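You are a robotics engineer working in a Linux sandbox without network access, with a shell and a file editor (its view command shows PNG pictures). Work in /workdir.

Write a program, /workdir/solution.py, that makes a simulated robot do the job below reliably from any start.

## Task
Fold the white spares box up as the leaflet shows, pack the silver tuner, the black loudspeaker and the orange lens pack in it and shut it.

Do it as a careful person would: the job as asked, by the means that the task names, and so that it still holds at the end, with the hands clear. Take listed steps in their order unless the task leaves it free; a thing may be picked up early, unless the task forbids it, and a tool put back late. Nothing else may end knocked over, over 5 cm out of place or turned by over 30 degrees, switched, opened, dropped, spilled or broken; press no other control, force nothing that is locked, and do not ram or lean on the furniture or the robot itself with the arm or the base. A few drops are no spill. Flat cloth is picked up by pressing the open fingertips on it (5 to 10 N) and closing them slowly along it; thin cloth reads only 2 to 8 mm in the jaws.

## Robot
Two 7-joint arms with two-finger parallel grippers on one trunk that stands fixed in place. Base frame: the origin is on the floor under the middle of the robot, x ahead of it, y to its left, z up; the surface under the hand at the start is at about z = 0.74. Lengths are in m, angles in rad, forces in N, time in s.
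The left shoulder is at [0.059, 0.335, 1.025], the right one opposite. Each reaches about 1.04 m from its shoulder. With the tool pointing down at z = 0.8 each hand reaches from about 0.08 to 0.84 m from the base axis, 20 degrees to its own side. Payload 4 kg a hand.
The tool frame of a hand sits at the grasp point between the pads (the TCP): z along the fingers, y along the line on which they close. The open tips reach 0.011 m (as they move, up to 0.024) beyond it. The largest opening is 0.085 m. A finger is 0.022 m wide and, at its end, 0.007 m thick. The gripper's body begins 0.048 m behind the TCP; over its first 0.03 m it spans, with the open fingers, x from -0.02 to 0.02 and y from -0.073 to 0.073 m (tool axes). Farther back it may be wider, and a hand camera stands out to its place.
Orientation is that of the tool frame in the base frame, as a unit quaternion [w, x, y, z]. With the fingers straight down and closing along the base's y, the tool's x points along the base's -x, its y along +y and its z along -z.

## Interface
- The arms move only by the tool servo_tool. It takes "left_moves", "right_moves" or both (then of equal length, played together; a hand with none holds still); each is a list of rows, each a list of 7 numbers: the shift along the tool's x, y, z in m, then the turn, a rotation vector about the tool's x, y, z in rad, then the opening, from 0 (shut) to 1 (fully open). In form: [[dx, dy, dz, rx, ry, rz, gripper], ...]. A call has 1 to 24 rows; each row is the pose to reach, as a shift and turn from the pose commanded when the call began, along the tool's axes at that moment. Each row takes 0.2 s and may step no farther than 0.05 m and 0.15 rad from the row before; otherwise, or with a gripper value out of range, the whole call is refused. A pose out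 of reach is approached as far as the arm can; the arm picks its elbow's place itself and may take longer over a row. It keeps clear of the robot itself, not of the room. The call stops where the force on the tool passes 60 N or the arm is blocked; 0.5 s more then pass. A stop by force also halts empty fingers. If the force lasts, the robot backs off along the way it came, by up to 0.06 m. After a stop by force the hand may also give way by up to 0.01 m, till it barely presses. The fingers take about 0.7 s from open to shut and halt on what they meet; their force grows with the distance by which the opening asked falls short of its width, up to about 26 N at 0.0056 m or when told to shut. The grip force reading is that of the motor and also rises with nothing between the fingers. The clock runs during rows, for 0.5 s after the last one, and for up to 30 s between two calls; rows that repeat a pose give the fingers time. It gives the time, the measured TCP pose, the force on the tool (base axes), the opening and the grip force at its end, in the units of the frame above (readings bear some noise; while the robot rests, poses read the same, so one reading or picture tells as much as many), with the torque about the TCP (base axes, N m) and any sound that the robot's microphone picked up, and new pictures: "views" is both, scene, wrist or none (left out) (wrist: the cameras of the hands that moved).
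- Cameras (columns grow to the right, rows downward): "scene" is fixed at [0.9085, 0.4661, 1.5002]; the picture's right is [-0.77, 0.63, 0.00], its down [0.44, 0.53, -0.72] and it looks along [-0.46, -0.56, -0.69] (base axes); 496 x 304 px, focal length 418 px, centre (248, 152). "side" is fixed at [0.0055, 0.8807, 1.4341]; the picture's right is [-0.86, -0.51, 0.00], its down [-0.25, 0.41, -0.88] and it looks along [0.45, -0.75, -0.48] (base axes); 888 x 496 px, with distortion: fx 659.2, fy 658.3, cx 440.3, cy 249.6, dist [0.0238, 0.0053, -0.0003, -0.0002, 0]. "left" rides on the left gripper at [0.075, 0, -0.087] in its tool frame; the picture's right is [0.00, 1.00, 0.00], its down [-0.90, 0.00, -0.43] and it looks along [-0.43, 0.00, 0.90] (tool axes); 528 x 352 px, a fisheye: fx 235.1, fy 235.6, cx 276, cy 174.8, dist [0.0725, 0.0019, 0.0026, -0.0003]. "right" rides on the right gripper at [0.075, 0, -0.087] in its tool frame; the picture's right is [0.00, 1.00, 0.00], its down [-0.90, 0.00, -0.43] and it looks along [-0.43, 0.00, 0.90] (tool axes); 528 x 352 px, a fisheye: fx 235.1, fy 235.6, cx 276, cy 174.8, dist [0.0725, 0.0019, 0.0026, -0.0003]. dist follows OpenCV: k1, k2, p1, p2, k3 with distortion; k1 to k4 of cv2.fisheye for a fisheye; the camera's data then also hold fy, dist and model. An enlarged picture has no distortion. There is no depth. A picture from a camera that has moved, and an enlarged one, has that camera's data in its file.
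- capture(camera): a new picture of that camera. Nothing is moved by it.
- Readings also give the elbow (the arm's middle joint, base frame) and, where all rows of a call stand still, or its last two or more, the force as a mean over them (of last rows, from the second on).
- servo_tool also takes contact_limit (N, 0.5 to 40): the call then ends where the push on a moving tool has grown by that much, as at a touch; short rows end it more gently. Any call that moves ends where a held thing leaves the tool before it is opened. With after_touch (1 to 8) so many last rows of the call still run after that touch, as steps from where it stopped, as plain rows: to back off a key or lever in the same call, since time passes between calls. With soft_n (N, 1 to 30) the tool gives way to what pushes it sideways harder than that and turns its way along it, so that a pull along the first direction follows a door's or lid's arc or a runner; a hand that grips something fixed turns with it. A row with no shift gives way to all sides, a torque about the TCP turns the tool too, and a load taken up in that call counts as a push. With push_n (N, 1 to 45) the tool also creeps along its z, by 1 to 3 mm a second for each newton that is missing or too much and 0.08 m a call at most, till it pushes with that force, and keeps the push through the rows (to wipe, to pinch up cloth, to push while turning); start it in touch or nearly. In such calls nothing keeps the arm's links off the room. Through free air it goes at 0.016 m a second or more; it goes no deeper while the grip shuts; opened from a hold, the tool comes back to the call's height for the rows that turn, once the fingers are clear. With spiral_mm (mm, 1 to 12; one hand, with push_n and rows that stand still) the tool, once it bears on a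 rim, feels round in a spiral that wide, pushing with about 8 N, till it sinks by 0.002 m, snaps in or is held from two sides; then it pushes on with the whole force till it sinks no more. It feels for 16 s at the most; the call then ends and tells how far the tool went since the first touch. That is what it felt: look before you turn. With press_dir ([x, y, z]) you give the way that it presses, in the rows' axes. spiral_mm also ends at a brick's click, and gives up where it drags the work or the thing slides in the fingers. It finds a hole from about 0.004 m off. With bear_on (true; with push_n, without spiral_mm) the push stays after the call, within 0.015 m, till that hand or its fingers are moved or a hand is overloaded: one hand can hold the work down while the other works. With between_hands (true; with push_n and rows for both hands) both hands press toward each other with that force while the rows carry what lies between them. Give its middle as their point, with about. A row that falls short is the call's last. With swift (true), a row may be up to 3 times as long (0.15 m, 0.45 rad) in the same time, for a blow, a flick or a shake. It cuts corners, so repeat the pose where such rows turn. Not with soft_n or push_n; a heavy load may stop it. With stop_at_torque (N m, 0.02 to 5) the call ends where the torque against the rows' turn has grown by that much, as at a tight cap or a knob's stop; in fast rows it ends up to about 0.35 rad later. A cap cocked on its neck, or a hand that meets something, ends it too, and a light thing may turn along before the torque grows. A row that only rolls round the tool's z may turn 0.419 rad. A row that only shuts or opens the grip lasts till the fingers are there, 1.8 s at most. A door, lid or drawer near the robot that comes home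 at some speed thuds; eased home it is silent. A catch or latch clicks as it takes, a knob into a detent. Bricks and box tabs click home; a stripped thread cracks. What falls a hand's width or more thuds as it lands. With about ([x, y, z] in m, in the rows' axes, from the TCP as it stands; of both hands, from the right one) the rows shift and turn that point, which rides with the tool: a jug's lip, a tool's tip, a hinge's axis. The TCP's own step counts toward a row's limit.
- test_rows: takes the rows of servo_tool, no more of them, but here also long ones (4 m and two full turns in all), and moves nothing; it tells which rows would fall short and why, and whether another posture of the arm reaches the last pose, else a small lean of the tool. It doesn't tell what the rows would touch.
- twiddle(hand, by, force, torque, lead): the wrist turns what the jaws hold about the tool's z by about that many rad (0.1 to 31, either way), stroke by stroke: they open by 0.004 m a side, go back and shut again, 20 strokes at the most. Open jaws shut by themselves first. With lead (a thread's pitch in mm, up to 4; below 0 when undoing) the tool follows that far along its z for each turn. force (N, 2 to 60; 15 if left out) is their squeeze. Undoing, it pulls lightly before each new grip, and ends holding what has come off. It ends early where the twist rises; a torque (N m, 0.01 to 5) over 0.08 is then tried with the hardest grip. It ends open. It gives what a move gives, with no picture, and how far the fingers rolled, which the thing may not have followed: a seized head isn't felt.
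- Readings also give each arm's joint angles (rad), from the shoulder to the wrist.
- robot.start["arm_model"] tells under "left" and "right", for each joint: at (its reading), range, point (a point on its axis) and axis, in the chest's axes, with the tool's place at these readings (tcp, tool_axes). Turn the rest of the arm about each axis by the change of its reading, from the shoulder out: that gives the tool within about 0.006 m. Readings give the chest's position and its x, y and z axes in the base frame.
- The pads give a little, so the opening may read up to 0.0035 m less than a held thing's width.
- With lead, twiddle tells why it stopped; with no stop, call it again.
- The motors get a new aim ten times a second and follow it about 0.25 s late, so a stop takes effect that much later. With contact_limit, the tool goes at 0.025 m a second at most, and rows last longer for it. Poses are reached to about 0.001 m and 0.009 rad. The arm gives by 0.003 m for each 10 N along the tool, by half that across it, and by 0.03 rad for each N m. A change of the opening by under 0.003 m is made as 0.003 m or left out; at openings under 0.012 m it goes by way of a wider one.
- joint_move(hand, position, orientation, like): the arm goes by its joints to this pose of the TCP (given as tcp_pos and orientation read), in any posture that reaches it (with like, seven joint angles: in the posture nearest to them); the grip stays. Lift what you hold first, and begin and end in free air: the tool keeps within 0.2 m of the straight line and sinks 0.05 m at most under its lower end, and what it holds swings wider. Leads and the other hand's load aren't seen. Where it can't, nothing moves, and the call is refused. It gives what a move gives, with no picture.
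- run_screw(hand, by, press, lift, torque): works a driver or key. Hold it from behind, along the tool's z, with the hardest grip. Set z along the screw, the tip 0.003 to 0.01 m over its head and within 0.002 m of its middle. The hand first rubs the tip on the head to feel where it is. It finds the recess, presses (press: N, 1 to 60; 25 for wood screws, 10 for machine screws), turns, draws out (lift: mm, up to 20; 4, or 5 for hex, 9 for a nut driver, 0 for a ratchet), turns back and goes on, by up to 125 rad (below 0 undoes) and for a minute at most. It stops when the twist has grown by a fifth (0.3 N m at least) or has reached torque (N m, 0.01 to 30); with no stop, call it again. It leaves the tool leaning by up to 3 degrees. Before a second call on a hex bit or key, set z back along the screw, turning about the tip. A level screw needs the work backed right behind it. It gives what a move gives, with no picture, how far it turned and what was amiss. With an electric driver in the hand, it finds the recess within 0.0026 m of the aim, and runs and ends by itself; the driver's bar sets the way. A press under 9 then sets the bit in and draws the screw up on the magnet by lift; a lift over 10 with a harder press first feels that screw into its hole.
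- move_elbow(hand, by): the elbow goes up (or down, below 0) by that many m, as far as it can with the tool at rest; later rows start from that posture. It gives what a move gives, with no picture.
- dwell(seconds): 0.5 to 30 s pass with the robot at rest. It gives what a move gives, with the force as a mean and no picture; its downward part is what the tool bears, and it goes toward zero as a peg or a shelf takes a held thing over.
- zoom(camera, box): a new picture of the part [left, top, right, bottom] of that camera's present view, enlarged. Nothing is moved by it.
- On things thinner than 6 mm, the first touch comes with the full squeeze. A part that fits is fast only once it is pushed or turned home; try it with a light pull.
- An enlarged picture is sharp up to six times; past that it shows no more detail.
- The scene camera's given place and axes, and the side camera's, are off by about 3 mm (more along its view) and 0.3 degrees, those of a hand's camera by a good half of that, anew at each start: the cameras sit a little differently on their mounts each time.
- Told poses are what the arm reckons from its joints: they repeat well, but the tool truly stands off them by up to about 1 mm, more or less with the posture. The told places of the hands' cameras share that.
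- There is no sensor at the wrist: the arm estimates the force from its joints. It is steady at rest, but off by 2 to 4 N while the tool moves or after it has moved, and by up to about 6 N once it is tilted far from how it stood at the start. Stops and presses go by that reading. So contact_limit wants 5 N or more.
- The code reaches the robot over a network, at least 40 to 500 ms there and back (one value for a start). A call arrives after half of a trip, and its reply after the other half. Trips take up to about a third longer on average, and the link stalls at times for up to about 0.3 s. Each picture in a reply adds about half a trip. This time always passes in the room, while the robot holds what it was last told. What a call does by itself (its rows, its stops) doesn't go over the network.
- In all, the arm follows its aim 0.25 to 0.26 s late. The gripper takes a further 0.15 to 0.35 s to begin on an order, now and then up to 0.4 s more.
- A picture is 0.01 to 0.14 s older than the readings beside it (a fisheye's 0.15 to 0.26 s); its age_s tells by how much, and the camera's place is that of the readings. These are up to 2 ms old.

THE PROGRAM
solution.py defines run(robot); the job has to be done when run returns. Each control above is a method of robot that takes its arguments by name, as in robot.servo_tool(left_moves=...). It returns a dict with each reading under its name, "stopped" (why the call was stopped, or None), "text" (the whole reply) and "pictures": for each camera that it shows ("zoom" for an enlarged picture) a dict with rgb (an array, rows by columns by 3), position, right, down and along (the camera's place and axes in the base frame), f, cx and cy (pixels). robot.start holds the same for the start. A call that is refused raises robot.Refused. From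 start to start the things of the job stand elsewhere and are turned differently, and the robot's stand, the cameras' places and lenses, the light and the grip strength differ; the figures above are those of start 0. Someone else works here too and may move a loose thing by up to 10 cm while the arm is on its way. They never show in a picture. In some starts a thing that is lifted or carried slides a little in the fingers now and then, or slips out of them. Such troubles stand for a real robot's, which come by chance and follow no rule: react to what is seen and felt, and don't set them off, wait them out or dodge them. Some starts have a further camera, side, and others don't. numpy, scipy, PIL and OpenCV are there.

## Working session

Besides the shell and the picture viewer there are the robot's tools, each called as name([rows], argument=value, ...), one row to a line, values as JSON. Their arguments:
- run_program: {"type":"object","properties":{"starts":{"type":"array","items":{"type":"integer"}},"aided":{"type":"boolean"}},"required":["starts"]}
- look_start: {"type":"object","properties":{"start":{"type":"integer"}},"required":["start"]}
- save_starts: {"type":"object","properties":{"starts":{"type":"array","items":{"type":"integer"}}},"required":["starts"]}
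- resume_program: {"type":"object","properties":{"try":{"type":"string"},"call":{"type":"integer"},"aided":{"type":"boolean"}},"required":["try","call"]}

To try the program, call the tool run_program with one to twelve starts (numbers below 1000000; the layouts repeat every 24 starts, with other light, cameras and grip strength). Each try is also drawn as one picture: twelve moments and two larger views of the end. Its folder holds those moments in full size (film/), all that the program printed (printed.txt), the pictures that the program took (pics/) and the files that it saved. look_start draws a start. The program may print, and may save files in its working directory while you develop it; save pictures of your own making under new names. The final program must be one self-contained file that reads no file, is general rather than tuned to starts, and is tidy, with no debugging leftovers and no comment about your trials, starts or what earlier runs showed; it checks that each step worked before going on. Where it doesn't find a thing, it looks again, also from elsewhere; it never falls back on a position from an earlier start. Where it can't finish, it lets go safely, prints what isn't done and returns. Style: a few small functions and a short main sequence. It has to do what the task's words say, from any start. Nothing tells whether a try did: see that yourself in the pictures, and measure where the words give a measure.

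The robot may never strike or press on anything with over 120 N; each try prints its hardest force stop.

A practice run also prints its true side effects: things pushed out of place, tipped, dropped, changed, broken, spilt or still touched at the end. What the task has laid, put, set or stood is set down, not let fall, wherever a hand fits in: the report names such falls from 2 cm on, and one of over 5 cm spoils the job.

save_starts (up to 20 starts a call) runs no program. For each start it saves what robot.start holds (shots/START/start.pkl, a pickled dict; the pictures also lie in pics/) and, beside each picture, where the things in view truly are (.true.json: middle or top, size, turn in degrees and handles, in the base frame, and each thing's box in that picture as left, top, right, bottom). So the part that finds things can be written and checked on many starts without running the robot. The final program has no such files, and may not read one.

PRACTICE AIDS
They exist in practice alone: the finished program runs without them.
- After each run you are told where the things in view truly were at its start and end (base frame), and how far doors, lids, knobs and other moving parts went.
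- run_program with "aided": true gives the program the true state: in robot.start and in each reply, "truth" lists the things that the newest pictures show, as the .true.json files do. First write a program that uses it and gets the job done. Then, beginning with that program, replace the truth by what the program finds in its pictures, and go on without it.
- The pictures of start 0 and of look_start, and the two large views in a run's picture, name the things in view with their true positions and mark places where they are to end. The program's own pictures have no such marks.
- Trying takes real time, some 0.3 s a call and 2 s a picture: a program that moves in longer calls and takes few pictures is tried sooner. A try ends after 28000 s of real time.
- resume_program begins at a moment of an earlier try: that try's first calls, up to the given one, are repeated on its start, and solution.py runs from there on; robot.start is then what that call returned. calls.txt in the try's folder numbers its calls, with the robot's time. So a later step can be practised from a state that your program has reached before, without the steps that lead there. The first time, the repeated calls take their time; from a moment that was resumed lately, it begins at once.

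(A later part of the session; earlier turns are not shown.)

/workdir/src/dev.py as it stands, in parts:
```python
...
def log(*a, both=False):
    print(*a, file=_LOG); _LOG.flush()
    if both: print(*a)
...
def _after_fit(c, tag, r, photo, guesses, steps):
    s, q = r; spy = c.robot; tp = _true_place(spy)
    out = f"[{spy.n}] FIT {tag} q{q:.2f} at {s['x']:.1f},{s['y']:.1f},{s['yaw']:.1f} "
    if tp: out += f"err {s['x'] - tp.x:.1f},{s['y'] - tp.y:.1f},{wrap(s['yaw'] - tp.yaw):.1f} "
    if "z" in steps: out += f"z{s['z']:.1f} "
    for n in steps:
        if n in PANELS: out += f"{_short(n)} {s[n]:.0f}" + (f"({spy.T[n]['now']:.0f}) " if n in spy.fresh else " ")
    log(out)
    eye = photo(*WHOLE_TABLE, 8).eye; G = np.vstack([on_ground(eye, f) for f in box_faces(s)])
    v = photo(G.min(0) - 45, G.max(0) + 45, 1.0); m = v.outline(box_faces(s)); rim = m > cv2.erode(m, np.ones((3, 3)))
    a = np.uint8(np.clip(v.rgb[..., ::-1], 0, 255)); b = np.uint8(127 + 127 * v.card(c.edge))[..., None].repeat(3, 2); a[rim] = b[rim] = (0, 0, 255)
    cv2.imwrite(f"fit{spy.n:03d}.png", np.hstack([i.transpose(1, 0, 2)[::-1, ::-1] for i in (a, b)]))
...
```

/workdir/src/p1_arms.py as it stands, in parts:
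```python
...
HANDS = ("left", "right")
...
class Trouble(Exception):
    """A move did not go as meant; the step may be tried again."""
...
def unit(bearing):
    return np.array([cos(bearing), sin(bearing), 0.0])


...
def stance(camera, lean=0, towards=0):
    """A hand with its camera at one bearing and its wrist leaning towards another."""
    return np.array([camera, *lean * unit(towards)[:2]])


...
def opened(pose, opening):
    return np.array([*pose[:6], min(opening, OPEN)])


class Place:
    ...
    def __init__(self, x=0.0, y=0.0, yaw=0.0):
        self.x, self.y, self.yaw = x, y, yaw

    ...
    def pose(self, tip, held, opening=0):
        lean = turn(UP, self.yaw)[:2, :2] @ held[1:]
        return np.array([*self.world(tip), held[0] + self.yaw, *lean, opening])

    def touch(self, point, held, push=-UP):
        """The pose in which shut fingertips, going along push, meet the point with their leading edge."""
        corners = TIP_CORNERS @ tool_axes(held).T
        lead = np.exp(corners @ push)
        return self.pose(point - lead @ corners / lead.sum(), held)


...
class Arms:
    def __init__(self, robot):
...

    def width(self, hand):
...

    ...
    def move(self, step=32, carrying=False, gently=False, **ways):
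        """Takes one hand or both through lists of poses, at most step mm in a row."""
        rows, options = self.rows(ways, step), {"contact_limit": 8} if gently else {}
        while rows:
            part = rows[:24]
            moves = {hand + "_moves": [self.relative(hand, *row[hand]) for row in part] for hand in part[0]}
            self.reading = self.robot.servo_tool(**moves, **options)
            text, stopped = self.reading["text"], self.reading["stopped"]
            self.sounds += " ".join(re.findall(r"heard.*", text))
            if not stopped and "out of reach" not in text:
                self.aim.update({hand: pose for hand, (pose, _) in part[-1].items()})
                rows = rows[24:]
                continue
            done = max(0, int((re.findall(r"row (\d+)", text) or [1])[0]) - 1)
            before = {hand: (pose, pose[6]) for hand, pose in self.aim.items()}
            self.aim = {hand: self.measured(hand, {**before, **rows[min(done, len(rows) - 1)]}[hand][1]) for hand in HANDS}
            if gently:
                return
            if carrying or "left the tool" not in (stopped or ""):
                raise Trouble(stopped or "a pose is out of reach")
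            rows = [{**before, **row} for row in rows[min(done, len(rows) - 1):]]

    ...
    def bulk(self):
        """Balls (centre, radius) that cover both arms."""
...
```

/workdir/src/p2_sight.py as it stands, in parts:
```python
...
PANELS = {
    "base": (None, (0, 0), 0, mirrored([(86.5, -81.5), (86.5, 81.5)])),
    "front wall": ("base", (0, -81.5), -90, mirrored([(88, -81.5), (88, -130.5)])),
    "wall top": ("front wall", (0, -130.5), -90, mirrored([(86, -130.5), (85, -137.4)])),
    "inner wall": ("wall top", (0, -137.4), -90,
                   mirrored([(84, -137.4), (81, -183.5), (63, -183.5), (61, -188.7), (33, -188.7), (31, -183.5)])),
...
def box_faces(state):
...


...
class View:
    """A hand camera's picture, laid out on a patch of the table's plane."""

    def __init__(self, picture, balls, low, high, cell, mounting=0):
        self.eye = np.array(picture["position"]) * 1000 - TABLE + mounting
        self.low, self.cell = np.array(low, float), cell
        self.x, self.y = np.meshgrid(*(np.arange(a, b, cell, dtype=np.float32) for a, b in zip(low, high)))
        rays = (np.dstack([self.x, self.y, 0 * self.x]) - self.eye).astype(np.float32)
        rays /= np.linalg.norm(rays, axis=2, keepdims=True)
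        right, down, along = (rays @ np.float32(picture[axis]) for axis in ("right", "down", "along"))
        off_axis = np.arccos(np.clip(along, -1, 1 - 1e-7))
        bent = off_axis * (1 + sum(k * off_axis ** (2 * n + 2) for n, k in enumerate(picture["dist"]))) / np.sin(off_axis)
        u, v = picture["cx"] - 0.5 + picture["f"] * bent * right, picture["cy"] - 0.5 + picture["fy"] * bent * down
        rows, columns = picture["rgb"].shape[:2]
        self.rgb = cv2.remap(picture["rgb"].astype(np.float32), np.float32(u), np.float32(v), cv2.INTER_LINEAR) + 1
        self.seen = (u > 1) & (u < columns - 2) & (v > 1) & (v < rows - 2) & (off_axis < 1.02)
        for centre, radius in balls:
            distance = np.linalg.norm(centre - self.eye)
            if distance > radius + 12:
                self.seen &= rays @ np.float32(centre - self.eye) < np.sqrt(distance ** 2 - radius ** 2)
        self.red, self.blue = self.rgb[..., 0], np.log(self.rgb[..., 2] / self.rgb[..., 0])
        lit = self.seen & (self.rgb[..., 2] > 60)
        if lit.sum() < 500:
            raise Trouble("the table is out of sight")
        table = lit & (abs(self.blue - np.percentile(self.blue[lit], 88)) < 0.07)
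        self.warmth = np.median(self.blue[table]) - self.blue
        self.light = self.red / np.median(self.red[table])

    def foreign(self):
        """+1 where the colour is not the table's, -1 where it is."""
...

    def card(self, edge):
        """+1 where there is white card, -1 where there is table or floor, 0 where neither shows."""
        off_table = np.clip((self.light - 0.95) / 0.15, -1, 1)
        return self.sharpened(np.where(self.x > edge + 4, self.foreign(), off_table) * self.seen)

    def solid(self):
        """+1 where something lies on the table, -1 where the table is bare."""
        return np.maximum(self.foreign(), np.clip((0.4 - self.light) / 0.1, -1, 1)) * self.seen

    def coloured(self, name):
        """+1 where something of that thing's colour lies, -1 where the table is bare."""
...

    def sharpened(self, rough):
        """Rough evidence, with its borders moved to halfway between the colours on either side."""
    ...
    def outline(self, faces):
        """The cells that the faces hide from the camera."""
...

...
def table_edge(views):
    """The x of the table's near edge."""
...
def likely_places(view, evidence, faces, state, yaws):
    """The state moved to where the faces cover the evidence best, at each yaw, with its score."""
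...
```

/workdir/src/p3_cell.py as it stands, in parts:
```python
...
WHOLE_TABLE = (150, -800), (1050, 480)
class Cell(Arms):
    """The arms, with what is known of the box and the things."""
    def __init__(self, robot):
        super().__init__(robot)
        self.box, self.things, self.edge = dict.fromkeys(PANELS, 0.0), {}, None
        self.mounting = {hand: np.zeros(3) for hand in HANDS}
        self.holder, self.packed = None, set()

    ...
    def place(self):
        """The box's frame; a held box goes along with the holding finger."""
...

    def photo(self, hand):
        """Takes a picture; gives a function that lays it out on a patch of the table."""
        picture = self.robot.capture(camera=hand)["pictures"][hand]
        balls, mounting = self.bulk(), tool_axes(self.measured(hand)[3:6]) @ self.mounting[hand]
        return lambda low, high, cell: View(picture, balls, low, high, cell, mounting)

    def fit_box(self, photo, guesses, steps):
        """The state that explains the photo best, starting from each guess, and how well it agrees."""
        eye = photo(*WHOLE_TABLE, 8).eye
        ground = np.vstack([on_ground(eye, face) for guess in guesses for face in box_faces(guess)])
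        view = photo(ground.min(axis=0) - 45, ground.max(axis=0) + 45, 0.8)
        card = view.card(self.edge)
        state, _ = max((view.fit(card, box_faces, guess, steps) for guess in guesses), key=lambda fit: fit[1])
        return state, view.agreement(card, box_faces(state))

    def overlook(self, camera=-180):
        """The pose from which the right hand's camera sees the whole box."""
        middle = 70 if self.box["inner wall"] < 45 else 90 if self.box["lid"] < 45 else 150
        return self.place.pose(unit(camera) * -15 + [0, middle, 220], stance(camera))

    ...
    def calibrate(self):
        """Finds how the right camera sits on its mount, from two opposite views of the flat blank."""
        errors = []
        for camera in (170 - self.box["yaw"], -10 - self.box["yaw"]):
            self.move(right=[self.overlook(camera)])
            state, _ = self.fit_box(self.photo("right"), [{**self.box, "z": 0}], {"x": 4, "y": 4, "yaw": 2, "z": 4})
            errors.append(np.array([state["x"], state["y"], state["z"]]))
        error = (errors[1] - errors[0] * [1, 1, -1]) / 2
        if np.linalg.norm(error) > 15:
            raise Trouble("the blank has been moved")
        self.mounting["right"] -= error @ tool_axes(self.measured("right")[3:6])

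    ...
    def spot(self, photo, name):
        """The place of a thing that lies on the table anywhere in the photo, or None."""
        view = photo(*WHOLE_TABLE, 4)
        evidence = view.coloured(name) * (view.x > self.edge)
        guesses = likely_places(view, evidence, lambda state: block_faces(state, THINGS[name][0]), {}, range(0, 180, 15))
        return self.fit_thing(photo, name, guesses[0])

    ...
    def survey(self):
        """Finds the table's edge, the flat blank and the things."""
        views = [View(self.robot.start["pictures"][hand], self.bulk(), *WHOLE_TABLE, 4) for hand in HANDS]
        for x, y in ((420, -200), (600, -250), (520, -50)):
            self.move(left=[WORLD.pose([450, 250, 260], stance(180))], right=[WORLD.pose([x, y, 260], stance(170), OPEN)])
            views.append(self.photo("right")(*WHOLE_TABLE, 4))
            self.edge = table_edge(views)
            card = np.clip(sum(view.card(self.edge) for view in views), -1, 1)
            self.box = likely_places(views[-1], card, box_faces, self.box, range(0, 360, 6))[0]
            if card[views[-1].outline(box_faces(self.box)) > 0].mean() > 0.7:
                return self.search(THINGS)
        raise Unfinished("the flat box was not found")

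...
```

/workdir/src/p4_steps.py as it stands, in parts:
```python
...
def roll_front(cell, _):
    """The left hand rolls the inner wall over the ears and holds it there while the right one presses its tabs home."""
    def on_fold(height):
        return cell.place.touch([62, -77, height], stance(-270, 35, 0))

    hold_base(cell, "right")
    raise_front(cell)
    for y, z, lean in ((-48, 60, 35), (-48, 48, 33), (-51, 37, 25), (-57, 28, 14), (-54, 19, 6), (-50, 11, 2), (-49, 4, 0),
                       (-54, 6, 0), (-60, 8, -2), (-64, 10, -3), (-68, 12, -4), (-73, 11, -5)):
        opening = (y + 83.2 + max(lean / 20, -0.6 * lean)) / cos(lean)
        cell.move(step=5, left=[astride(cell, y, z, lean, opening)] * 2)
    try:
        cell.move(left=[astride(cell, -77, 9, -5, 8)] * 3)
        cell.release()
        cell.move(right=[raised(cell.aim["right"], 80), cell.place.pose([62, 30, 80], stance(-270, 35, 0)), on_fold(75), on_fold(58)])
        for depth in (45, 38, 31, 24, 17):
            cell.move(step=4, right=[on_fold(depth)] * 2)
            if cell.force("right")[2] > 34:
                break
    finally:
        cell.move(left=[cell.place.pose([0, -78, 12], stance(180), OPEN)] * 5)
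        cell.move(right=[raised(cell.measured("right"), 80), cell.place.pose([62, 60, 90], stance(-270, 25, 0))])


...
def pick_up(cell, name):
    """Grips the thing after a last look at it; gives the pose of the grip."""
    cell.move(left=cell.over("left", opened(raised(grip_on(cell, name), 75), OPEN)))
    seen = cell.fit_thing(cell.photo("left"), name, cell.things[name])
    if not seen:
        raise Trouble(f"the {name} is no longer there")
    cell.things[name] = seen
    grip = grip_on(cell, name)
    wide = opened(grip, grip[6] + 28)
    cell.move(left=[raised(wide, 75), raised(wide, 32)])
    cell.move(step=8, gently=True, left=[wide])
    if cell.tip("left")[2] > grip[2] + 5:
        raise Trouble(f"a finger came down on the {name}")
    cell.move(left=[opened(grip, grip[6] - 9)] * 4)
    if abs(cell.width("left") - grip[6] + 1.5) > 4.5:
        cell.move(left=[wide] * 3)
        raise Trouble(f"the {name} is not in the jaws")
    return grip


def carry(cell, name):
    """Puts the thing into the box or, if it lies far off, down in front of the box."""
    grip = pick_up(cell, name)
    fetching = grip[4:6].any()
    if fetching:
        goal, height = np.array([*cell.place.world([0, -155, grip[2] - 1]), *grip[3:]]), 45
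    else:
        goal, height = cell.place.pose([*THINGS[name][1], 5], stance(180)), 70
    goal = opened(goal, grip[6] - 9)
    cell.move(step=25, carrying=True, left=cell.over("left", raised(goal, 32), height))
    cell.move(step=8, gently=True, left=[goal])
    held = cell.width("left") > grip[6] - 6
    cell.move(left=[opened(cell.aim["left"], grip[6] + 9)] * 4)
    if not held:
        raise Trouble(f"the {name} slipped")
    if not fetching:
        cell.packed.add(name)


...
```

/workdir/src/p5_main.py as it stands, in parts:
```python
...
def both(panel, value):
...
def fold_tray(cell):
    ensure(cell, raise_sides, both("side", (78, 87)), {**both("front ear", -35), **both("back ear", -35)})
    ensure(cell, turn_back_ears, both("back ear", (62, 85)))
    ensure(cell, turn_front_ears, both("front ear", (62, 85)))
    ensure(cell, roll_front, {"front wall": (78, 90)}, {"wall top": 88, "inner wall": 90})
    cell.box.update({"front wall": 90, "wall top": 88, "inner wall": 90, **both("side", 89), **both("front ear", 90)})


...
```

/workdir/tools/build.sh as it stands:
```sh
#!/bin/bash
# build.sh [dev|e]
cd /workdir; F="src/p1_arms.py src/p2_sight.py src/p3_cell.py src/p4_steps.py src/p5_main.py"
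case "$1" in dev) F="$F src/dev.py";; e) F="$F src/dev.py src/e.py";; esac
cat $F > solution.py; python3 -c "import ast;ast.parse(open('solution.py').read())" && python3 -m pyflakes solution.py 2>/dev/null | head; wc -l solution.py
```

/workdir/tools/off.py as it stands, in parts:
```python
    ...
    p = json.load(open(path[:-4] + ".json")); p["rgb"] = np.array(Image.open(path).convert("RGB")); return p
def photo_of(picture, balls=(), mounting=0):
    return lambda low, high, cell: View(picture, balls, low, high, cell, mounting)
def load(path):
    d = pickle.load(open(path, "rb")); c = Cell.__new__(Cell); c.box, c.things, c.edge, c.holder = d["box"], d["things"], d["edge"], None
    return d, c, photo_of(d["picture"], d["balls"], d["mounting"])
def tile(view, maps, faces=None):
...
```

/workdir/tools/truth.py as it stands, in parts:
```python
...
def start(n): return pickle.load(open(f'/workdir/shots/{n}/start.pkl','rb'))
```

```bash
cd /workdir; python3 - <<'E'
s=open('src/p2_sight.py').read()
a=s.index("    def card(self, edge):"); b=s.index("    def solid(self):")
s=s[:a]+'''    def card(self):
        """+1 where there is white card, -1 where there is table, 0 where neither shows."""
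        return self.sharpened(self.foreign() * self.seen)

'''+s[b:]
open('src/p2_sight.py','w').write(s)
s=open('src/p3_cell.py').read()
s=s.replace('''        return lambda low, high, cell: View(picture, balls, low, high, cell, mounting)
''','''        return lambda low, high, cell: View(picture, balls, low, high, cell, mounting, self.edge + 4)
''')
s=s.replace("view.card(self.edge)","view.card()")
s=s.replace('''    def overlook(self, camera=-180):
        """The pose from which the right hand's camera sees the whole box."""
''','''    def overlook(self):
        """The pose from which the right hand's camera sees the whole box against the table."""
''')
s=s.replace("return self.place.pose(unit(camera) * -15 + [0, middle, 220], stance(camera))",
 "return self.place.pose([100, middle, 200], stance(-180, 22, 180 - self.box[\"yaw\"]))")
s=s.replace("self.move(right=[self.overlook(camera)])","self.move(right=[self.place.pose(unit(camera) * -25 + [0, 70, 220], stance(camera))])")
s=s.replace("evidence = view.coloured(name) * (view.x > self.edge)\n        guesses = likely_places(view, evidence,","guesses = likely_places(view, view.coloured(name),")
s=s.replace("self.box, self.things, self.edge = dict.fromkeys(PANELS, 0.0), {}, None","self.box, self.things, self.edge = dict.fromkeys(PANELS, 0.0), {}, 0")
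s=s.replace('''            views.append(self.photo("right")(*WHOLE_TABLE, 4))
            self.edge = table_edge(views)
            card = np.clip(sum(view.card() for view in views), -1, 1)
            self.box = likely_places(views[-1], card, box_faces, self.box, range(0, 360, 6))[0]
            if card[views[-1].outline(box_faces(self.box)) > 0].mean() > 0.7:
''','''            views.append(self.photo("right")(*WHOLE_TABLE, 4))
            edge = table_edge(views)
            card = np.clip(sum(view.card() for view in views), -1, 1) * (views[0].x > edge)
            self.box = likely_places(views[-1], card, box_faces, self.box, range(0, 360, 6))[0]
            if card[views[-1].outline(box_faces(self.box)) > 0].mean() > 0.7:
                self.edge = edge
''')
open('src/p3_cell.py','w').write(s)
s=open('src/p2_sight.py').read()
s=s.replace("def __init__(self, picture, balls, low, high, cell, mounting=0):","def __init__(self, picture, balls, low, high, cell, mounting=0, edge=0):")
s=s.replace("& (off_axis < 1.02)","& (off_axis < 1.02) & (self.x > edge)")
open('src/p2_sight.py','w').write(s)
s=open('src/p1_arms.py').read()
s=s.replace('{"contact_limit": 8}','{"contact_limit": 10}')
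open('src/p1_arms.py','w').write(s)
s=open('src/p4_steps.py').read()
s=s.replace("return cell.place.touch([62, -77, height], stance(-270, 35, 0))","return cell.place.touch([64, -77, height], stance(-270, 43, 0))")
s=s.replace("cell.place.pose([62, 30, 80], stance(-270, 35, 0))","cell.place.pose([66, 30, 80], stance(-270, 43, 0))")
s=s.replace('''    if abs(cell.width("left") - grip[6] + 1.5) > 4.5:
        cell.move(left=[wide] * 3)
        raise Trouble(f"the {name} is not in the jaws")
    return grip
''','''    if not -6 < cell.width("left") - grip[6] < 14:
        cell.move(left=[wide] * 3)
        raise Trouble(f"the {name} is not in the jaws")
    return grip
''')
s=s.replace('''    held = cell.width("left") > grip[6] - 6
    cell.move(left=[opened(cell.aim["left"], grip[6] + 9)] * 4)
    if not held:
''','''    width = cell.width("left")
    cell.move(left=[opened(cell.aim["left"], width + 9)] * 4)
    if width < grip[6] - 6:
''')
open('src/p4_steps.py','w').write(s)
s=open('src/p5_main.py').read()
s=s.replace('both("back ear", (62, 85)))','both("back ear", (25, 85)), both("side", 86))').replace('both("front ear", (62, 85)))','both("front ear", (25, 85)), both("side", 85))')
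open('src/p5_main.py','w').write(s)
s=open('src/dev.py').read()
s=s.replace("v.card(c.edge)","v.card()").replace("View(picture, balls, low, high, cell, mounting)","View(picture, balls, low, high, cell, mounting, self.edge + 4)")
open('src/dev.py','w').write(s)
s=open('tools/off.py').read()
s=s.replace("def photo_of(picture, balls=(), mounting=0):\n    return lambda low, high, cell: View(picture, balls, low, high, cell, mounting)","def photo_of(picture, balls=(), mounting=0, edge=0):\n    return lambda low, high, cell: View(picture, balls, low, high, cell, mounting, edge + 4)").replace('d["mounting"])','d["mounting"], d["edge"] or 0)')
open('tools/off.py','w').write(s)
E
grep -n "overlook" src/*.py
cat > tools/t7.py <<'E'
from off import *
for n in range(24):
    st=pickle.load(open(f"/workdir/shots/{n}/start.pkl","rb"))
    class R: start=st
    c=Cell(R); balls=c.bulk(); views=[View(st["pictures"][h],balls,*WHOLE_TABLE,4) for h in HANDS]; edge=table_edge(views)
    card = np.clip(sum(view.card() for view in views), -1, 1) * (views[0].x > edge)
    b = likely_places(views[-1], card, box_faces, c.box, range(0, 360, 6))[0]
    print(n, edge, b["x"], b["y"], b["yaw"], card[views[-1].outline(box_faces(b)) > 0].mean().round(2), end=" | ")
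E
cd tools; python3 t7.py
```

```text
src/p3_cell.py:38:    def overlook(self):
src/p3_cell.py:53:            self.move(left=self.over("left", self.aside()), right=self.over("right", self.overlook()))
0 396.0 562.0 -216.0 180 0.95 | 1 400.0 622.0 -92.0 132 0.85 | 2 348.0 506.0 -284.0 186 0.95 | 3 344.0 566.0 -216.0 174 0.92 | 4 348.0 530.0 -112.0 150 0.9 | 5 348.0 546.0 -268.0 144 0.9 | 6 296.0 526.0 -64.0 168 0.95 | 7 344.0 502.0 -184.0 144 0.8 | 8 348.0 502.0 -176.0 204 0.9 | 9 396.0 582.0 -56.0 198 0.94 | 10 396.0 626.0 -92.0 192 0.91 | 11 396.0 598.0 -200.0 150 0.92 | 12 296.0 490.0 -120.0 174 0.95 | 13 348.0 570.0 -140.0 162 0.93 | 14 448.0 602.0 -156.0 180 0.94 | 15 344.0 482.0 -180.0 180 0.97 | 16 448.0 594.0 -96.0 156 0.81 | 17 448.0 606.0 -172.0 216 0.9 | 18 396.0 562.0 -48.0 168 0.96 | 19 496.0 646.0 -212.0 192 0.9 | 20 396.0 562.0 -72.0 210 0.92 | 21 348.0 554.0 -108.0 192 0.91 | 22 448.0 642.0 -140.0 180 0.96 | 23 444.0 682.0 -292.0 174 0.84 | 
```

```bash
cd /workdir; sed -i 's/stance(-180, 22, 180 - self.box\["yaw"\])/stance(-180, 22, 0)/' src/p3_cell.py; sh tools/build.sh dev; cat > tools/sm.sh <<'E'
#!/bin/bash
# sm.sh runprefix : one-line-per-event summary of each start
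for d in /workdir/runs/$1*; do echo "== $(basename $d)"; grep -E "FIT inspect|EXC|heard" $d/log.txt | sed -E 's/FIT inspect:[0-9]+ //; s/at [-0-9.,]+ //; s/ L\[.*//' | cut -c1-${2:-110}; done
E
```

```text
1126 solution.py
```

run_program(starts=[6,19,17,16,10,23], aided=true)

```text
start 6: the program ran to its end; ended at 378 s after 195 calls; force stops 0; side effects: sb box front is still touched; sb box inner is still touched; picture: runs/090_start6/film.png
truly, at the start (base frame, m): white spares box middle [0.527, -0.063, 0.741], turned 168.0 degrees; silver tuner middle [0.386, 0.232, 0.748], turned -5.0 degrees; white spares box inside top [0.526, -0.065, 0.743], turned 168.0 degrees; black loudspeaker middle [0.353, 0.073, 0.749], turned -36.0 degrees; orange lens pack middle [0.582, 0.191, 0.75], turned -94.0 degrees; white spares box right back ear middle [0.396, -0.144, 0.741], turned to 0.0 degrees (shut 90.0, open 0.0); black panel frame middle [0.416, 0.415, 0.744], turned -90.0 degrees; white spares box back wall middle [0.505, -0.167, 0.741], turned to -0.0 degrees (shut 90.0, open 0.0); small diffuser middle [0.596, 0.405, 0.761], turned -90.0 degrees; white spares box right side middle [0.418, -0.04, 0.741], turned to 0.0 degrees (shut 90.0, open 0.0); white spares box right lid wing middle [0.385, -0.249, 0.741], turned to 0.0 degrees (shut 90.0, open 0.0); white spares box lid middle [0.484, -0.266, 0.741], turned to 0.0 degrees (shut 90.0, open 0.0); white spares box left back ear middle [0.614, -0.189, 0.741], turned to 0.0 degrees (shut 90.0, open 0.0); white spares box inner wall middle [0.56, 0.095, 0.741], turned to 0.0 degrees (shut 90.0, open 0.0); white spares box right front ear middle [0.44, 0.065, 0.741], turned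 to -0.0 degrees (shut 90.0, open 0.0); white spares box left side middle [0.635, -0.086, 0.741], turned to 0.0 degrees (shut 90.0, open 0.0)
truly, at the end (base frame, m): white spares box middle [0.415, 0.145, 0.847], turned 39.0 degrees; silver tuner middle [0.386, 0.232, 0.748], turned -5.0 degrees; white spares box inside top [0.414, 0.147, 0.848], turned 39.0 degrees; black loudspeaker middle [0.353, 0.073, 0.749], turned -36.0 degrees; orange lens pack middle [0.582, 0.191, 0.75], turned -94.0 degrees; white spares box wall top middle [0.466, 0.101, 0.911], turned to 58.7 degrees (shut 90.0, open 0.0); white spares box inner wall middle [0.464, 0.097, 0.889], turned to 120.7 degrees (shut 90.0, open 0.0); white spares box front wall middle [0.468, 0.092, 0.887], turned to 90.5 degrees (shut 90.0, open 0.0); white spares box left front ear middle [0.422, 0.058, 0.897], turned to 90.0 degrees (shut 90.0, open 0.0); white spares box right front ear middle [0.51, 0.129, 0.876], turned to 90.0 degrees (shut 90.0, open 0.0); white spares box left side middle [0.349, 0.098, 0.887], turned to 89.4 degrees (shut 90.0, open 0.0); white spares box right side middle [0.482, 0.205, 0.855], turned to 89.5 degrees (shut 90.0, open 0.0); white spares box right back ear middle [0.409, 0.248, 0.845], turned to 85.1 degrees (shut 90.0, open 0.0); white spares box back wall middle [0.347, 0.223, 0.825], turned to -2.6 degrees (shut 90.0, open 0.0); white spares box left back ear middle [0.274, 0.169, 0.868], turned to -21.4 degrees (shut 90.0, open 0.0); white spares box lid middle [0.282, 0.296, 0.799], turned to -1.8 degrees (shut 90.0, open 0.0)
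truly, parts that move: white spares box right back ear turns from 90 (shut) to 0 (open) degrees: 0 at the start, -78.4 to 167.3 on the way, 85.1 at the end; white spares box back wall turns from 90 (shut) to 0 (open) degrees: -0 at the start, -2.6 to 1.7 on the way, -2.6 at the end; white spares box right side turns from 90 (shut) to 0 (open) degrees: 0 at the start, 0 to 161 on the way, 89.5 at the end; white spares box right lid wing turns from 90 (shut) to 0 (open) degrees: 0 at the start, 0 to 0.1 on the way, 0 at the end; white spares box lid turns from 90 (shut) to 0 (open) degrees: 0 at the start, -1.8 to 1.9 on the way, -1.8 at the end; white spares box left back ear turns from 90 (shut) to 0 (open) degrees: 0 at the start, -78.9 to 169.6 on the way, -21.4 at the end; white spares box inner wall turns from 90 (shut) to 0 (open) degrees: 0 at the start, 0 to 123.6 on the way, 120.7 at the end; white spares box right front ear turns from 90 (shut) to 0 (open) degrees: -0 at the start, -78.4 to 168.1 on the way, 90 at the end
roll_front: a pose is out of reach
roll_front: a pose is out of reach
roll_front: a pose is out of reach
roll_front: a pose is out of reach
Stopped: the box cannot be made out. Not done: folding the tray, folding the lid, packing, shutting the box

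start 19: the program ran to its end; ended at 531 s after 251 calls; force stops 0; side effects: none; picture: runs/090_start19/film.png
truly, at the start (base frame, m): white spares box middle [0.637, -0.215, 0.741], turned -166.0 degrees; silver tuner middle [0.731, 0.062, 0.748], turned -29.0 degrees; white spares box inside top [0.637, -0.217, 0.743], turned -166.0 degrees; black loudspeaker middle [0.811, 0.141, 0.749], turned 87.0 degrees; orange lens pack middle [0.631, 0.024, 0.75], turned 88.0 degrees; white spares box right side middle [0.529, -0.242, 0.741], turned to 0.0 degrees (shut 90.0, open 0.0); white spares box right back ear middle [0.555, -0.345, 0.741], turned to 0.0 degrees (shut 90.0, open 0.0); white spares box right front ear middle [0.503, -0.138, 0.741], turned to -0.0 degrees (shut 90.0, open 0.0); black panel frame middle [0.616, 0.365, 0.744], turned -90.0 degrees; white spares box right lid wing middle [0.59, -0.444, 0.741], turned to 0.0 degrees (shut 90.0, open 0.0); white spares box back wall middle [0.663, -0.318, 0.741], turned to -0.0 degrees (shut 90.0, open 0.0); white spares box front wall middle [0.611, -0.112, 0.741], turned to -0.0 degrees (shut 90.0, open 0.0); white spares box wall top middle [0.604, -0.085, 0.741], turned to -0.0 degrees (shut 90.0, open 0.0); white spares box lid middle [0.687, -0.416, 0.741], turned to 0.0 degrees (shut 90.0, open 0.0); white spares box inner wall middle [0.598, -0.058, 0.741], turned to 0.0 degrees (shut 90.0, open 0.0); small diffuser middle [0.796, 0.355, 0.761], turned -90.0 degrees
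truly, at the end (base frame, m): white spares box middle [0.594, -0.148, 0.741], turned -180.0 degrees; silver tuner middle [0.634, -0.13, 0.751], turned 0.0 degrees; white spares box inside top [0.594, -0.15, 0.743], turned -180.0 degrees; black loudspeaker middle [0.594, -0.19, 0.752], turned 0.0 degrees; orange lens pack middle [0.553, -0.131, 0.753], turned 0.0 degrees; white spares box right back ear middle [0.534, -0.226, 0.766], turned to 90.5 degrees (shut 90.0, open 0.0); white spares box wall top middle [0.593, -0.07, 0.791], turned to 87.5 degrees (shut 90.0, open 0.0); white spares box back wall middle [0.594, -0.231, 0.766], turned to 88.0 degrees (shut 90.0, open 0.0); white spares box front wall middle [0.593, -0.067, 0.766], turned to 89.4 degrees (shut 90.0, open 0.0); white spares box inner wall middle [0.593, -0.074, 0.767], turned to 91.7 degrees (shut 90.0, open 0.0); white spares box left front ear middle [0.651, -0.07, 0.766], turned to 89.6 degrees (shut 90.0, open 0.0); white spares box lid flap middle [0.593, -0.078, 0.765], turned to 85.6 degrees (shut 90.0, open 0.0); white spares box right front ear middle [0.536, -0.07, 0.766], turned to 89.6 degrees (shut 90.0, open 0.0); white spares box right lid wing middle [0.514, -0.153, 0.769], turned to 98.9 degrees (shut 90.0, open 0.0); white spares box right side middle [0.507, -0.148, 0.766], turned to 89.6 degrees (shut 90.0, open 0.0); white spares box lid middle [0.594, -0.155, 0.788], turned to 94.2 degrees (shut 90.0, open 0.0)
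truly, parts that move: white spares box right side turns from 90 (shut) to 0 (open) degrees: 0 at the start, -0.1 to 160.8 on the way, 89.6 at the end; white spares box right back ear turns from 90 (shut) to 0 (open) degrees: 0 at the start, -77.8 to 168.8 on the way, 90.5 at the end; white spares box right front ear turns from 90 (shut) to 0 (open) degrees: -0 at the start, -77.8 to 168.1 on the way, 89.6 at the end; white spares box right lid wing turns from 90 (shut) to 0 (open) degrees: 0 at the start, -0.2 to 169 on the way, 98.9 at the end; white spares box back wall turns from 90 (shut) to 0 (open) degrees: -0 at the start, -2.1 to 90.5 on the way, 88 at the end; white spares box front wall turns from 90 (shut) to 0 (open) degrees: -0 at the start, -0 to 92 on the way, 89.4 at the end; white spares box wall top turns from 90 (shut) to 0 (open) degrees: -0 at the start, -0 to 92.4 on the way, 87.5 at the end; white spares box lid turns from 90 (shut) to 0 (open) degrees: 0 at the start, -1 to 94.2 on the way, 94.2 at the end
The box is folded, packed and shut.

start 17: the program ran to its end; ended at 669 s after 303 calls; force stops 0; side effects: silver tuner was let fall 3 cm into its place; picture: runs/090_start17/film.png
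truly, at the start (base frame, m): white spares box middle [0.603, -0.179, 0.741], turned -142.0 degrees; silver tuner middle [0.774, -0.064, 0.748], turned 39.0 degrees; white spares box inside top [0.604, -0.18, 0.743], turned -142.0 degrees; black loudspeaker middle [0.656, 0.114, 0.749], turned 104.0 degrees; orange lens pack middle [0.865, 0.106, 0.75], turned -131.0 degrees; white spares box right side middle [0.516, -0.248, 0.741], turned to 0.0 degrees (shut 90.0, open 0.0); white spares box right front ear middle [0.45, -0.163, 0.741], turned to -0.0 degrees (shut 90.0, open 0.0); white spares box front wall middle [0.537, -0.095, 0.741], turned to -0.0 degrees (shut 90.0, open 0.0); white spares box wall top middle [0.52, -0.073, 0.741], turned to -0.0 degrees (shut 90.0, open 0.0); white spares box right back ear middle [0.582, -0.33, 0.741], turned to 0.0 degrees (shut 90.0, open 0.0); white spares box inner wall middle [0.503, -0.052, 0.741], turned to 0.0 degrees (shut 90.0, open 0.0); white spares box back wall middle [0.669, -0.262, 0.741], turned to -0.0 degrees (shut 90.0, open 0.0); white spares box left side middle [0.69, -0.11, 0.741], turned to 0.0 degrees (shut 90.0, open 0.0); white spares box left front ear middle [0.624, -0.025, 0.741], turned to -0.0 degrees (shut 90.0, open 0.0); white spares box right lid wing middle [0.655, -0.406, 0.741], turned to 0.0 degrees (shut 90.0, open 0.0); black panel frame middle [0.566, 0.365, 0.744], turned -90.0 degrees
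truly, at the end (base frame, m): white spares box middle [0.513, -0.052, 0.741], turned -156.0 degrees; silver tuner middle [0.577, -0.076, 0.764], turned -149.0 degrees; white spares box inside top [0.513, -0.054, 0.743], turned -156.0 degrees; black loudspeaker middle [0.526, -0.091, 0.752], turned -156.0 degrees; orange lens pack middle [0.52, -0.043, 0.753], turned 180.0 degrees; white spares box right back ear middle [0.491, -0.148, 0.766], turned to 89.4 degrees (shut 90.0, open 0.0); white spares box back wall middle [0.547, -0.128, 0.766], turned to 87.4 degrees (shut 90.0, open 0.0); white spares box wall top middle [0.48, 0.019, 0.791], turned to 87.7 degrees (shut 90.0, open 0.0); white spares box right lid wing middle [0.442, -0.089, 0.772], turned to 97.5 degrees (shut 90.0, open 0.0); white spares box right side middle [0.434, -0.088, 0.766], turned to 89.5 degrees (shut 90.0, open 0.0); white spares box lid middle [0.515, -0.059, 0.79], turned to 92.5 degrees (shut 90.0, open 0.0); white spares box front wall middle [0.479, 0.022, 0.766], turned to 89.4 degrees (shut 90.0, open 0.0); white spares box inner wall middle [0.482, 0.016, 0.767], turned to 91.5 degrees (shut 90.0, open 0.0); white spares box lid flap middle [0.483, 0.011, 0.77], turned to 87.1 degrees (shut 90.0, open 0.0); white spares box left front ear middle [0.532, 0.043, 0.766], turned to 89.6 degrees (shut 90.0, open 0.0); white spares box right front ear middle [0.428, -0.005, 0.766], turned to 89.6 degrees (shut 90.0, open 0.0)
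truly, parts that move: white spares box right side turns from 90 (shut) to 0 (open) degrees: 0 at the start, -0.3 to 160.7 on the way, 89.5 at the end; white spares box right front ear turns from 90 (shut) to 0 (open) degrees: -0 at the start, -77.6 to 169.1 on the way, 89.6 at the end; white spares box front wall turns from 90 (shut) to 0 (open) degrees: -0 at the start, -0.1 to 91.5 on the way, 89.4 at the end; white spares box wall top turns from 90 (shut) to 0 (open) degrees: -0 at the start, -0 to 93.5 on the way, 87.7 at the end; white spares box right back ear turns from 90 (shut) to 0 (open) degrees: 0 at the start, -77.6 to 169.3 on the way, 89.4 at the end; white spares box inner wall turns from 90 (shut) to 0 (open) degrees: 0 at the start, 0 to 127 on the way, 91.5 at the end; white spares box back wall turns from 90 (shut) to 0 (open) degrees: -0 at the start, -2.1 to 90.6 on the way, 87.4 at the end; white spares box left side turns from 90 (shut) to 0 (open) degrees: 0 at the start, 0 to 161 on the way, 89.5 at the end
The box is folded, packed and shut.

start 16: the program ran to its end; ended at 595 s after 261 calls; force stops 0; side effects: none; picture: runs/090_start16/film.png
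truly, at the start (base frame, m): white spares box middle [0.59, -0.095, 0.741], turned 156.0 degrees; silver tuner middle [0.728, 0.106, 0.748], turned -11.0 degrees; white spares box inside top [0.589, -0.096, 0.743], turned 156.0 degrees; black loudspeaker middle [0.589, 0.147, 0.749], turned 180.0 degrees; orange lens pack middle [0.866, 0.018, 0.75], turned -45.0 degrees; white spares box lid middle [0.506, -0.284, 0.741], turned to -0.0 degrees (shut 90.0, open 0.0); white spares box right lid wing middle [0.412, -0.246, 0.741], turned to 0.0 degrees (shut 90.0, open 0.0); white spares box back wall middle [0.547, -0.192, 0.741], turned to -0.0 degrees (shut 90.0, open 0.0); white spares box lid flap middle [0.467, -0.372, 0.741], turned to 0.0 degrees (shut 90.0, open 0.0); white spares box right back ear middle [0.446, -0.146, 0.741], turned to 0.0 degrees (shut 90.0, open 0.0); white spares box left lid wing middle [0.597, -0.328, 0.741], turned to 0.0 degrees (shut 90.0, open 0.0); white spares box left back ear middle [0.648, -0.236, 0.741], turned to 0.0 degrees (shut 90.0, open 0.0); white spares box right front ear middle [0.532, 0.048, 0.741], turned to -0.0 degrees (shut 90.0, open 0.0); black panel frame middle [0.566, 0.315, 0.744], turned -90.0 degrees; white spares box right side middle [0.488, -0.05, 0.741], turned to 0.0 degrees (shut 90.0, open 0.0); white spares box inner wall middle [0.656, 0.053, 0.741], turned to -0.0 degrees (shut 90.0, open 0.0)
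truly, at the end (base frame, m): white spares box middle [0.55, -0.073, 0.741], turned -180.0 degrees; silver tuner middle [0.596, -0.057, 0.751], turned 4.0 degrees; white spares box inside top [0.55, -0.074, 0.743], turned -180.0 degrees; black loudspeaker middle [0.554, -0.113, 0.752], turned 180.0 degrees; orange lens pack middle [0.516, -0.055, 0.753], turned 1.0 degrees; black panel frame middle [0.566, 0.315, 0.744], turned -90.0 degrees; white spares box right back ear middle [0.491, -0.151, 0.766], turned to 89.4 degrees (shut 90.0, open 0.0); white spares box wall top middle [0.55, 0.006, 0.79], turned to 91.0 degrees (shut 90.0, open 0.0); white spares box back wall middle [0.55, -0.156, 0.766], turned to 87.4 degrees (shut 90.0, open 0.0); white spares box front wall middle [0.55, 0.009, 0.766], turned to 89.4 degrees (shut 90.0, open 0.0); white spares box right lid wing middle [0.471, -0.077, 0.773], turned to 96.9 degrees (shut 90.0, open 0.0); white spares box inner wall middle [0.55, 0.002, 0.766], turned to 88.2 degrees (shut 90.0, open 0.0); white spares box lid flap middle [0.55, -0.003, 0.772], turned to 87.7 degrees (shut 90.0, open 0.0); white spares box lid middle [0.55, -0.08, 0.791], turned to 91.9 degrees (shut 90.0, open 0.0); white spares box right side middle [0.464, -0.073, 0.766], turned to 89.7 degrees (shut 90.0, open 0.0); white spares box left front ear middle [0.608, 0.006, 0.766], turned to 89.6 degrees (shut 90.0, open 0.0)
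truly, parts that move: white spares box lid turns from 90 (shut) to 0 (open) degrees: -0 at the start, -1.1 to 91.9 on the way, 91.9 at the end; white spares box right lid wing turns from 90 (shut) to 0 (open) degrees: 0 at the start, -0.1 to 166.4 on the way, 96.9 at the end; white spares box back wall turns from 90 (shut) to 0 (open) degrees: -0 at the start, -2.3 to 90.5 on the way, 87.4 at the end; white spares box lid flap turns from 90 (shut) to 0 (open) degrees: 0 at the start, 0 to 110.4 on the way, 87.7 at the end; white spares box right back ear turns from 90 (shut) to 0 (open) degrees: 0 at the start, -77.1 to 168.9 on the way, 89.4 at the end; white spares box left lid wing turns from 90 (shut) to 0 (open) degrees: 0 at the start, 0 to 168.4 on the way, 98.8 at the end; white spares box left back ear turns from 90 (shut) to 0 (open) degrees: 0 at the start, -78.9 to 167.4 on the way, 89.4 at the end; white spares box right front ear turns from 90 (shut) to 0 (open) degrees: -0 at the start, -77.1 to 168.8 on the way, 89.6 at the end
The box is folded, packed and shut.

start 10: the program ran to its end; ended at 6 s after 4 calls; force stops 0; side effects: none; picture: runs/090_start10/film.png
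truly, at the start (base frame, m): white spares box middle [0.627, -0.091, 0.741], turned -170.0 degrees; silver tuner middle [0.494, 0.158, 0.748], turned 156.0 degrees; white spares box inside top [0.627, -0.093, 0.743], turned -170.0 degrees; black loudspeaker middle [0.457, 0.229, 0.749], turned -164.0 degrees; orange lens pack middle [0.726, 0.119, 0.75], turned 176.0 degrees; white spares box right back ear middle [0.536, -0.215, 0.741], turned to 0.0 degrees (shut 90.0, open 0.0); white spares box right side middle [0.517, -0.111, 0.741], turned to 0.0 degrees (shut 90.0, open 0.0); white spares box back wall middle [0.645, -0.196, 0.741], turned to -0.0 degrees (shut 90.0, open 0.0); white spares box right lid wing middle [0.564, -0.316, 0.741], turned to 0.0 degrees (shut 90.0, open 0.0); white spares box right front ear middle [0.499, -0.005, 0.741], turned to -0.0 degrees (shut 90.0, open 0.0); black panel frame middle [0.516, 0.465, 0.744], turned -90.0 degrees; white spares box lid middle [0.663, -0.296, 0.741], turned to 0.0 degrees (shut 90.0, open 0.0); white spares box front wall middle [0.609, 0.013, 0.741], turned to -0.0 degrees (shut 90.0, open 0.0); small diffuser middle [0.696, 0.455, 0.761], turned -90.0 degrees; white spares box wall top middle [0.604, 0.041, 0.741], turned to -0.0 degrees (shut 90.0, open 0.0); white spares box left back ear middle [0.754, -0.176, 0.741], turned to 0.0 degrees (shut 90.0, open 0.0)
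truly, at the end (base frame, m): white spares box middle [0.627, -0.091, 0.741], turned -170.0 degrees; silver tuner middle [0.494, 0.158, 0.748], turned 156.0 degrees; white spares box inside top [0.627, -0.093, 0.743], turned -170.0 degrees; black loudspeaker middle [0.457, 0.229, 0.749], turned -164.0 degrees; orange lens pack middle [0.726, 0.119, 0.75], turned 176.0 degrees; white spares box right back ear middle [0.536, -0.215, 0.741], turned to 0.0 degrees (shut 90.0, open 0.0); white spares box right side middle [0.517, -0.111, 0.741], turned to 0.0 degrees (shut 90.0, open 0.0); white spares box right lid wing middle [0.564, -0.316, 0.741], turned to 0.0 degrees (shut 90.0, open 0.0); white spares box right front ear middle [0.499, -0.005, 0.741], turned to -0.0 degrees (shut 90.0, open 0.0); white spares box inner wall middle [0.599, 0.068, 0.741], turned to 0.0 degrees (shut 90.0, open 0.0); white spares box back wall middle [0.645, -0.196, 0.741], turned to -0.0 degrees (shut 90.0, open 0.0); white spares box wall top middle [0.604, 0.041, 0.741], turned to -0.0 degrees (shut 90.0, open 0.0); black panel frame middle [0.516, 0.465, 0.744], turned -90.0 degrees; white spares box lid middle [0.663, -0.296, 0.741], turned to 0.0 degrees (shut 90.0, open 0.0); white spares box front wall middle [0.609, 0.013, 0.741], turned to -0.0 degrees (shut 90.0, open 0.0); small diffuser middle [0.696, 0.455, 0.761], turned -90.0 degrees
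truly, parts that move: white spares box right back ear turns from 90 (shut) to 0 (open) degrees: 0 at the start, 0 to 0 on the way, 0 at the end; white spares box right side turns from 90 (shut) to 0 (open) degrees: 0 at the start, 0 to 0 on the way, 0 at the end; white spares box back wall turns from 90 (shut) to 0 (open) degrees: -0 at the start, -0 to -0 on the way, -0 at the end; white spares box right lid wing turns from 90 (shut) to 0 (open) degrees: 0 at the start, 0 to 0 on the way, 0 at the end; white spares box right front ear turns from 90 (shut) to 0 (open) degrees: -0 at the start, -0 to -0 on the way, -0 at the end; white spares box lid turns from 90 (shut) to 0 (open) degrees: 0 at the start, 0 to 0 on the way, 0 at the end; white spares box front wall turns from 90 (shut) to 0 (open) degrees: -0 at the start, -0 to -0 on the way, -0 at the end; white spares box wall top turns from 90 (shut) to 0 (open) degrees: -0 at the start, -0 to -0 on the way, -0 at the end
Stopped: a pose is out of reach. Not done: squaring up the blank, folding the tray, folding the lid, packing, shutting the box

start 23: the program ran to its end; ended at 172 s after 84 calls; force stops 1, the hardest at 60 N; side effects: none; picture: runs/090_start23/film.png
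truly, at the start (base frame, m): white spares box middle [0.684, -0.292, 0.741], turned 171.0 degrees; silver tuner middle [0.556, 0.004, 0.748], turned 174.0 degrees; white spares box inside top [0.684, -0.293, 0.743], turned 171.0 degrees; black loudspeaker middle [0.761, 0.003, 0.749], turned -141.0 degrees; orange lens pack middle [0.535, 0.084, 0.75], turned 167.0 degrees; black panel frame middle [0.566, 0.265, 0.744], turned -90.0 degrees; small diffuser middle [0.746, 0.255, 0.761], turned -90.0 degrees; plate rest middle [0.746, 0.255, 0.75], turned -90.0 degrees; white spares box right back ear middle [0.559, -0.38, 0.741], turned to 0.0 degrees (shut 90.0, open 0.0); white spares box right side middle [0.574, -0.275, 0.741], turned to 0.0 degrees (shut 90.0, open 0.0); white spares box right front ear middle [0.59, -0.169, 0.741], turned to -0.0 degrees (shut 90.0, open 0.0); white spares box right lid wing middle [0.553, -0.485, 0.741], turned to 0.0 degrees (shut 90.0, open 0.0); white spares box inner wall middle [0.708, -0.132, 0.741], turned to 0.0 degrees (shut 90.0, open 0.0); white spares box back wall middle [0.668, -0.397, 0.741], turned to -0.0 degrees (shut 90.0, open 0.0); white spares box wall top middle [0.704, -0.159, 0.741], turned to -0.0 degrees (shut 90.0, open 0.0); short light strip middle [0.543, 0.49, 0.758], turned -90.0 degrees
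truly, at the end (base frame, m): white spares box middle [0.546, -0.262, 0.742], turned 179.0 degrees; silver tuner middle [0.556, 0.004, 0.748], turned 174.0 degrees; white spares box inside top [0.546, -0.264, 0.743], turned 179.0 degrees; black loudspeaker middle [0.761, 0.003, 0.749], turned -141.0 degrees; orange lens pack middle [0.535, 0.084, 0.75], turned 167.0 degrees; white spares box right back ear middle [0.44, -0.36, 0.766], turned to -41.2 degrees (shut 90.0, open 0.0); white spares box inner wall middle [0.549, -0.101, 0.742], turned to -0.0 degrees (shut 90.0, open 0.0); white spares box right side middle [0.46, -0.261, 0.766], turned to 89.3 degrees (shut 90.0, open 0.0); white spares box wall top middle [0.548, -0.128, 0.742], turned to -0.0 degrees (shut 90.0, open 0.0); white spares box front wall middle [0.548, -0.156, 0.742], turned to 0.1 degrees (shut 90.0, open 0.0); white spares box back wall middle [0.545, -0.369, 0.742], turned to -0.0 degrees (shut 90.0, open 0.0); white spares box right front ear middle [0.442, -0.16, 0.766], turned to -41.2 degrees (shut 90.0, open 0.0); white spares box right lid wing middle [0.442, -0.471, 0.742], turned to 0.1 degrees (shut 90.0, open 0.0); white spares box left front ear middle [0.659, -0.157, 0.742], turned to 0.2 degrees (shut 90.0, open 0.0); white spares box lid middle [0.543, -0.47, 0.741], turned to 0.0 degrees (shut 90.0, open 0.0); black panel frame middle [0.566, 0.265, 0.744], turned -90.0 degrees
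truly, parts that move: white spares box right back ear turns from 90 (shut) to 0 (open) degrees: 0 at the start, -78.6 to 0.4 on the way, -41.2 at the end; white spares box right side turns from 90 (shut) to 0 (open) degrees: 0 at the start, -0.1 to 161.1 on the way, 89.3 at the end; white spares box right front ear turns from 90 (shut) to 0 (open) degrees: -0 at the start, -78.7 to 0.6 on the way, -41.2 at the end; white spares box right lid wing turns from 90 (shut) to 0 (open) degrees: 0 at the start, 0 to 0.1 on the way, 0.1 at the end; white spares box inner wall turns from 90 (shut) to 0 (open) degrees: 0 at the start, 0 to 0 on the way, -0 at the end; white spares box back wall turns from 90 (shut) to 0 (open) degrees: -0 at the start, -0 to 0.1 on the way, -0 at the end; white spares box wall top turns from 90 (shut) to 0 (open) degrees: -0 at the start, -0 to -0 on the way, -0 at the end; white spares box front wall turns from 90 (shut) to 0 (open) degrees: -0 at the start, -0 to 0.6 on the way, 0.1 at the end
raise_sides: stopped in row 3 (left hand): the force on the tool passed its limit at 60 N (the readings are from after the stop); the commanded pose is now the measured one
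Stopped: the box's far side would not fold. Not done: folding the tray, folding the lid, packing, shutting the box
```

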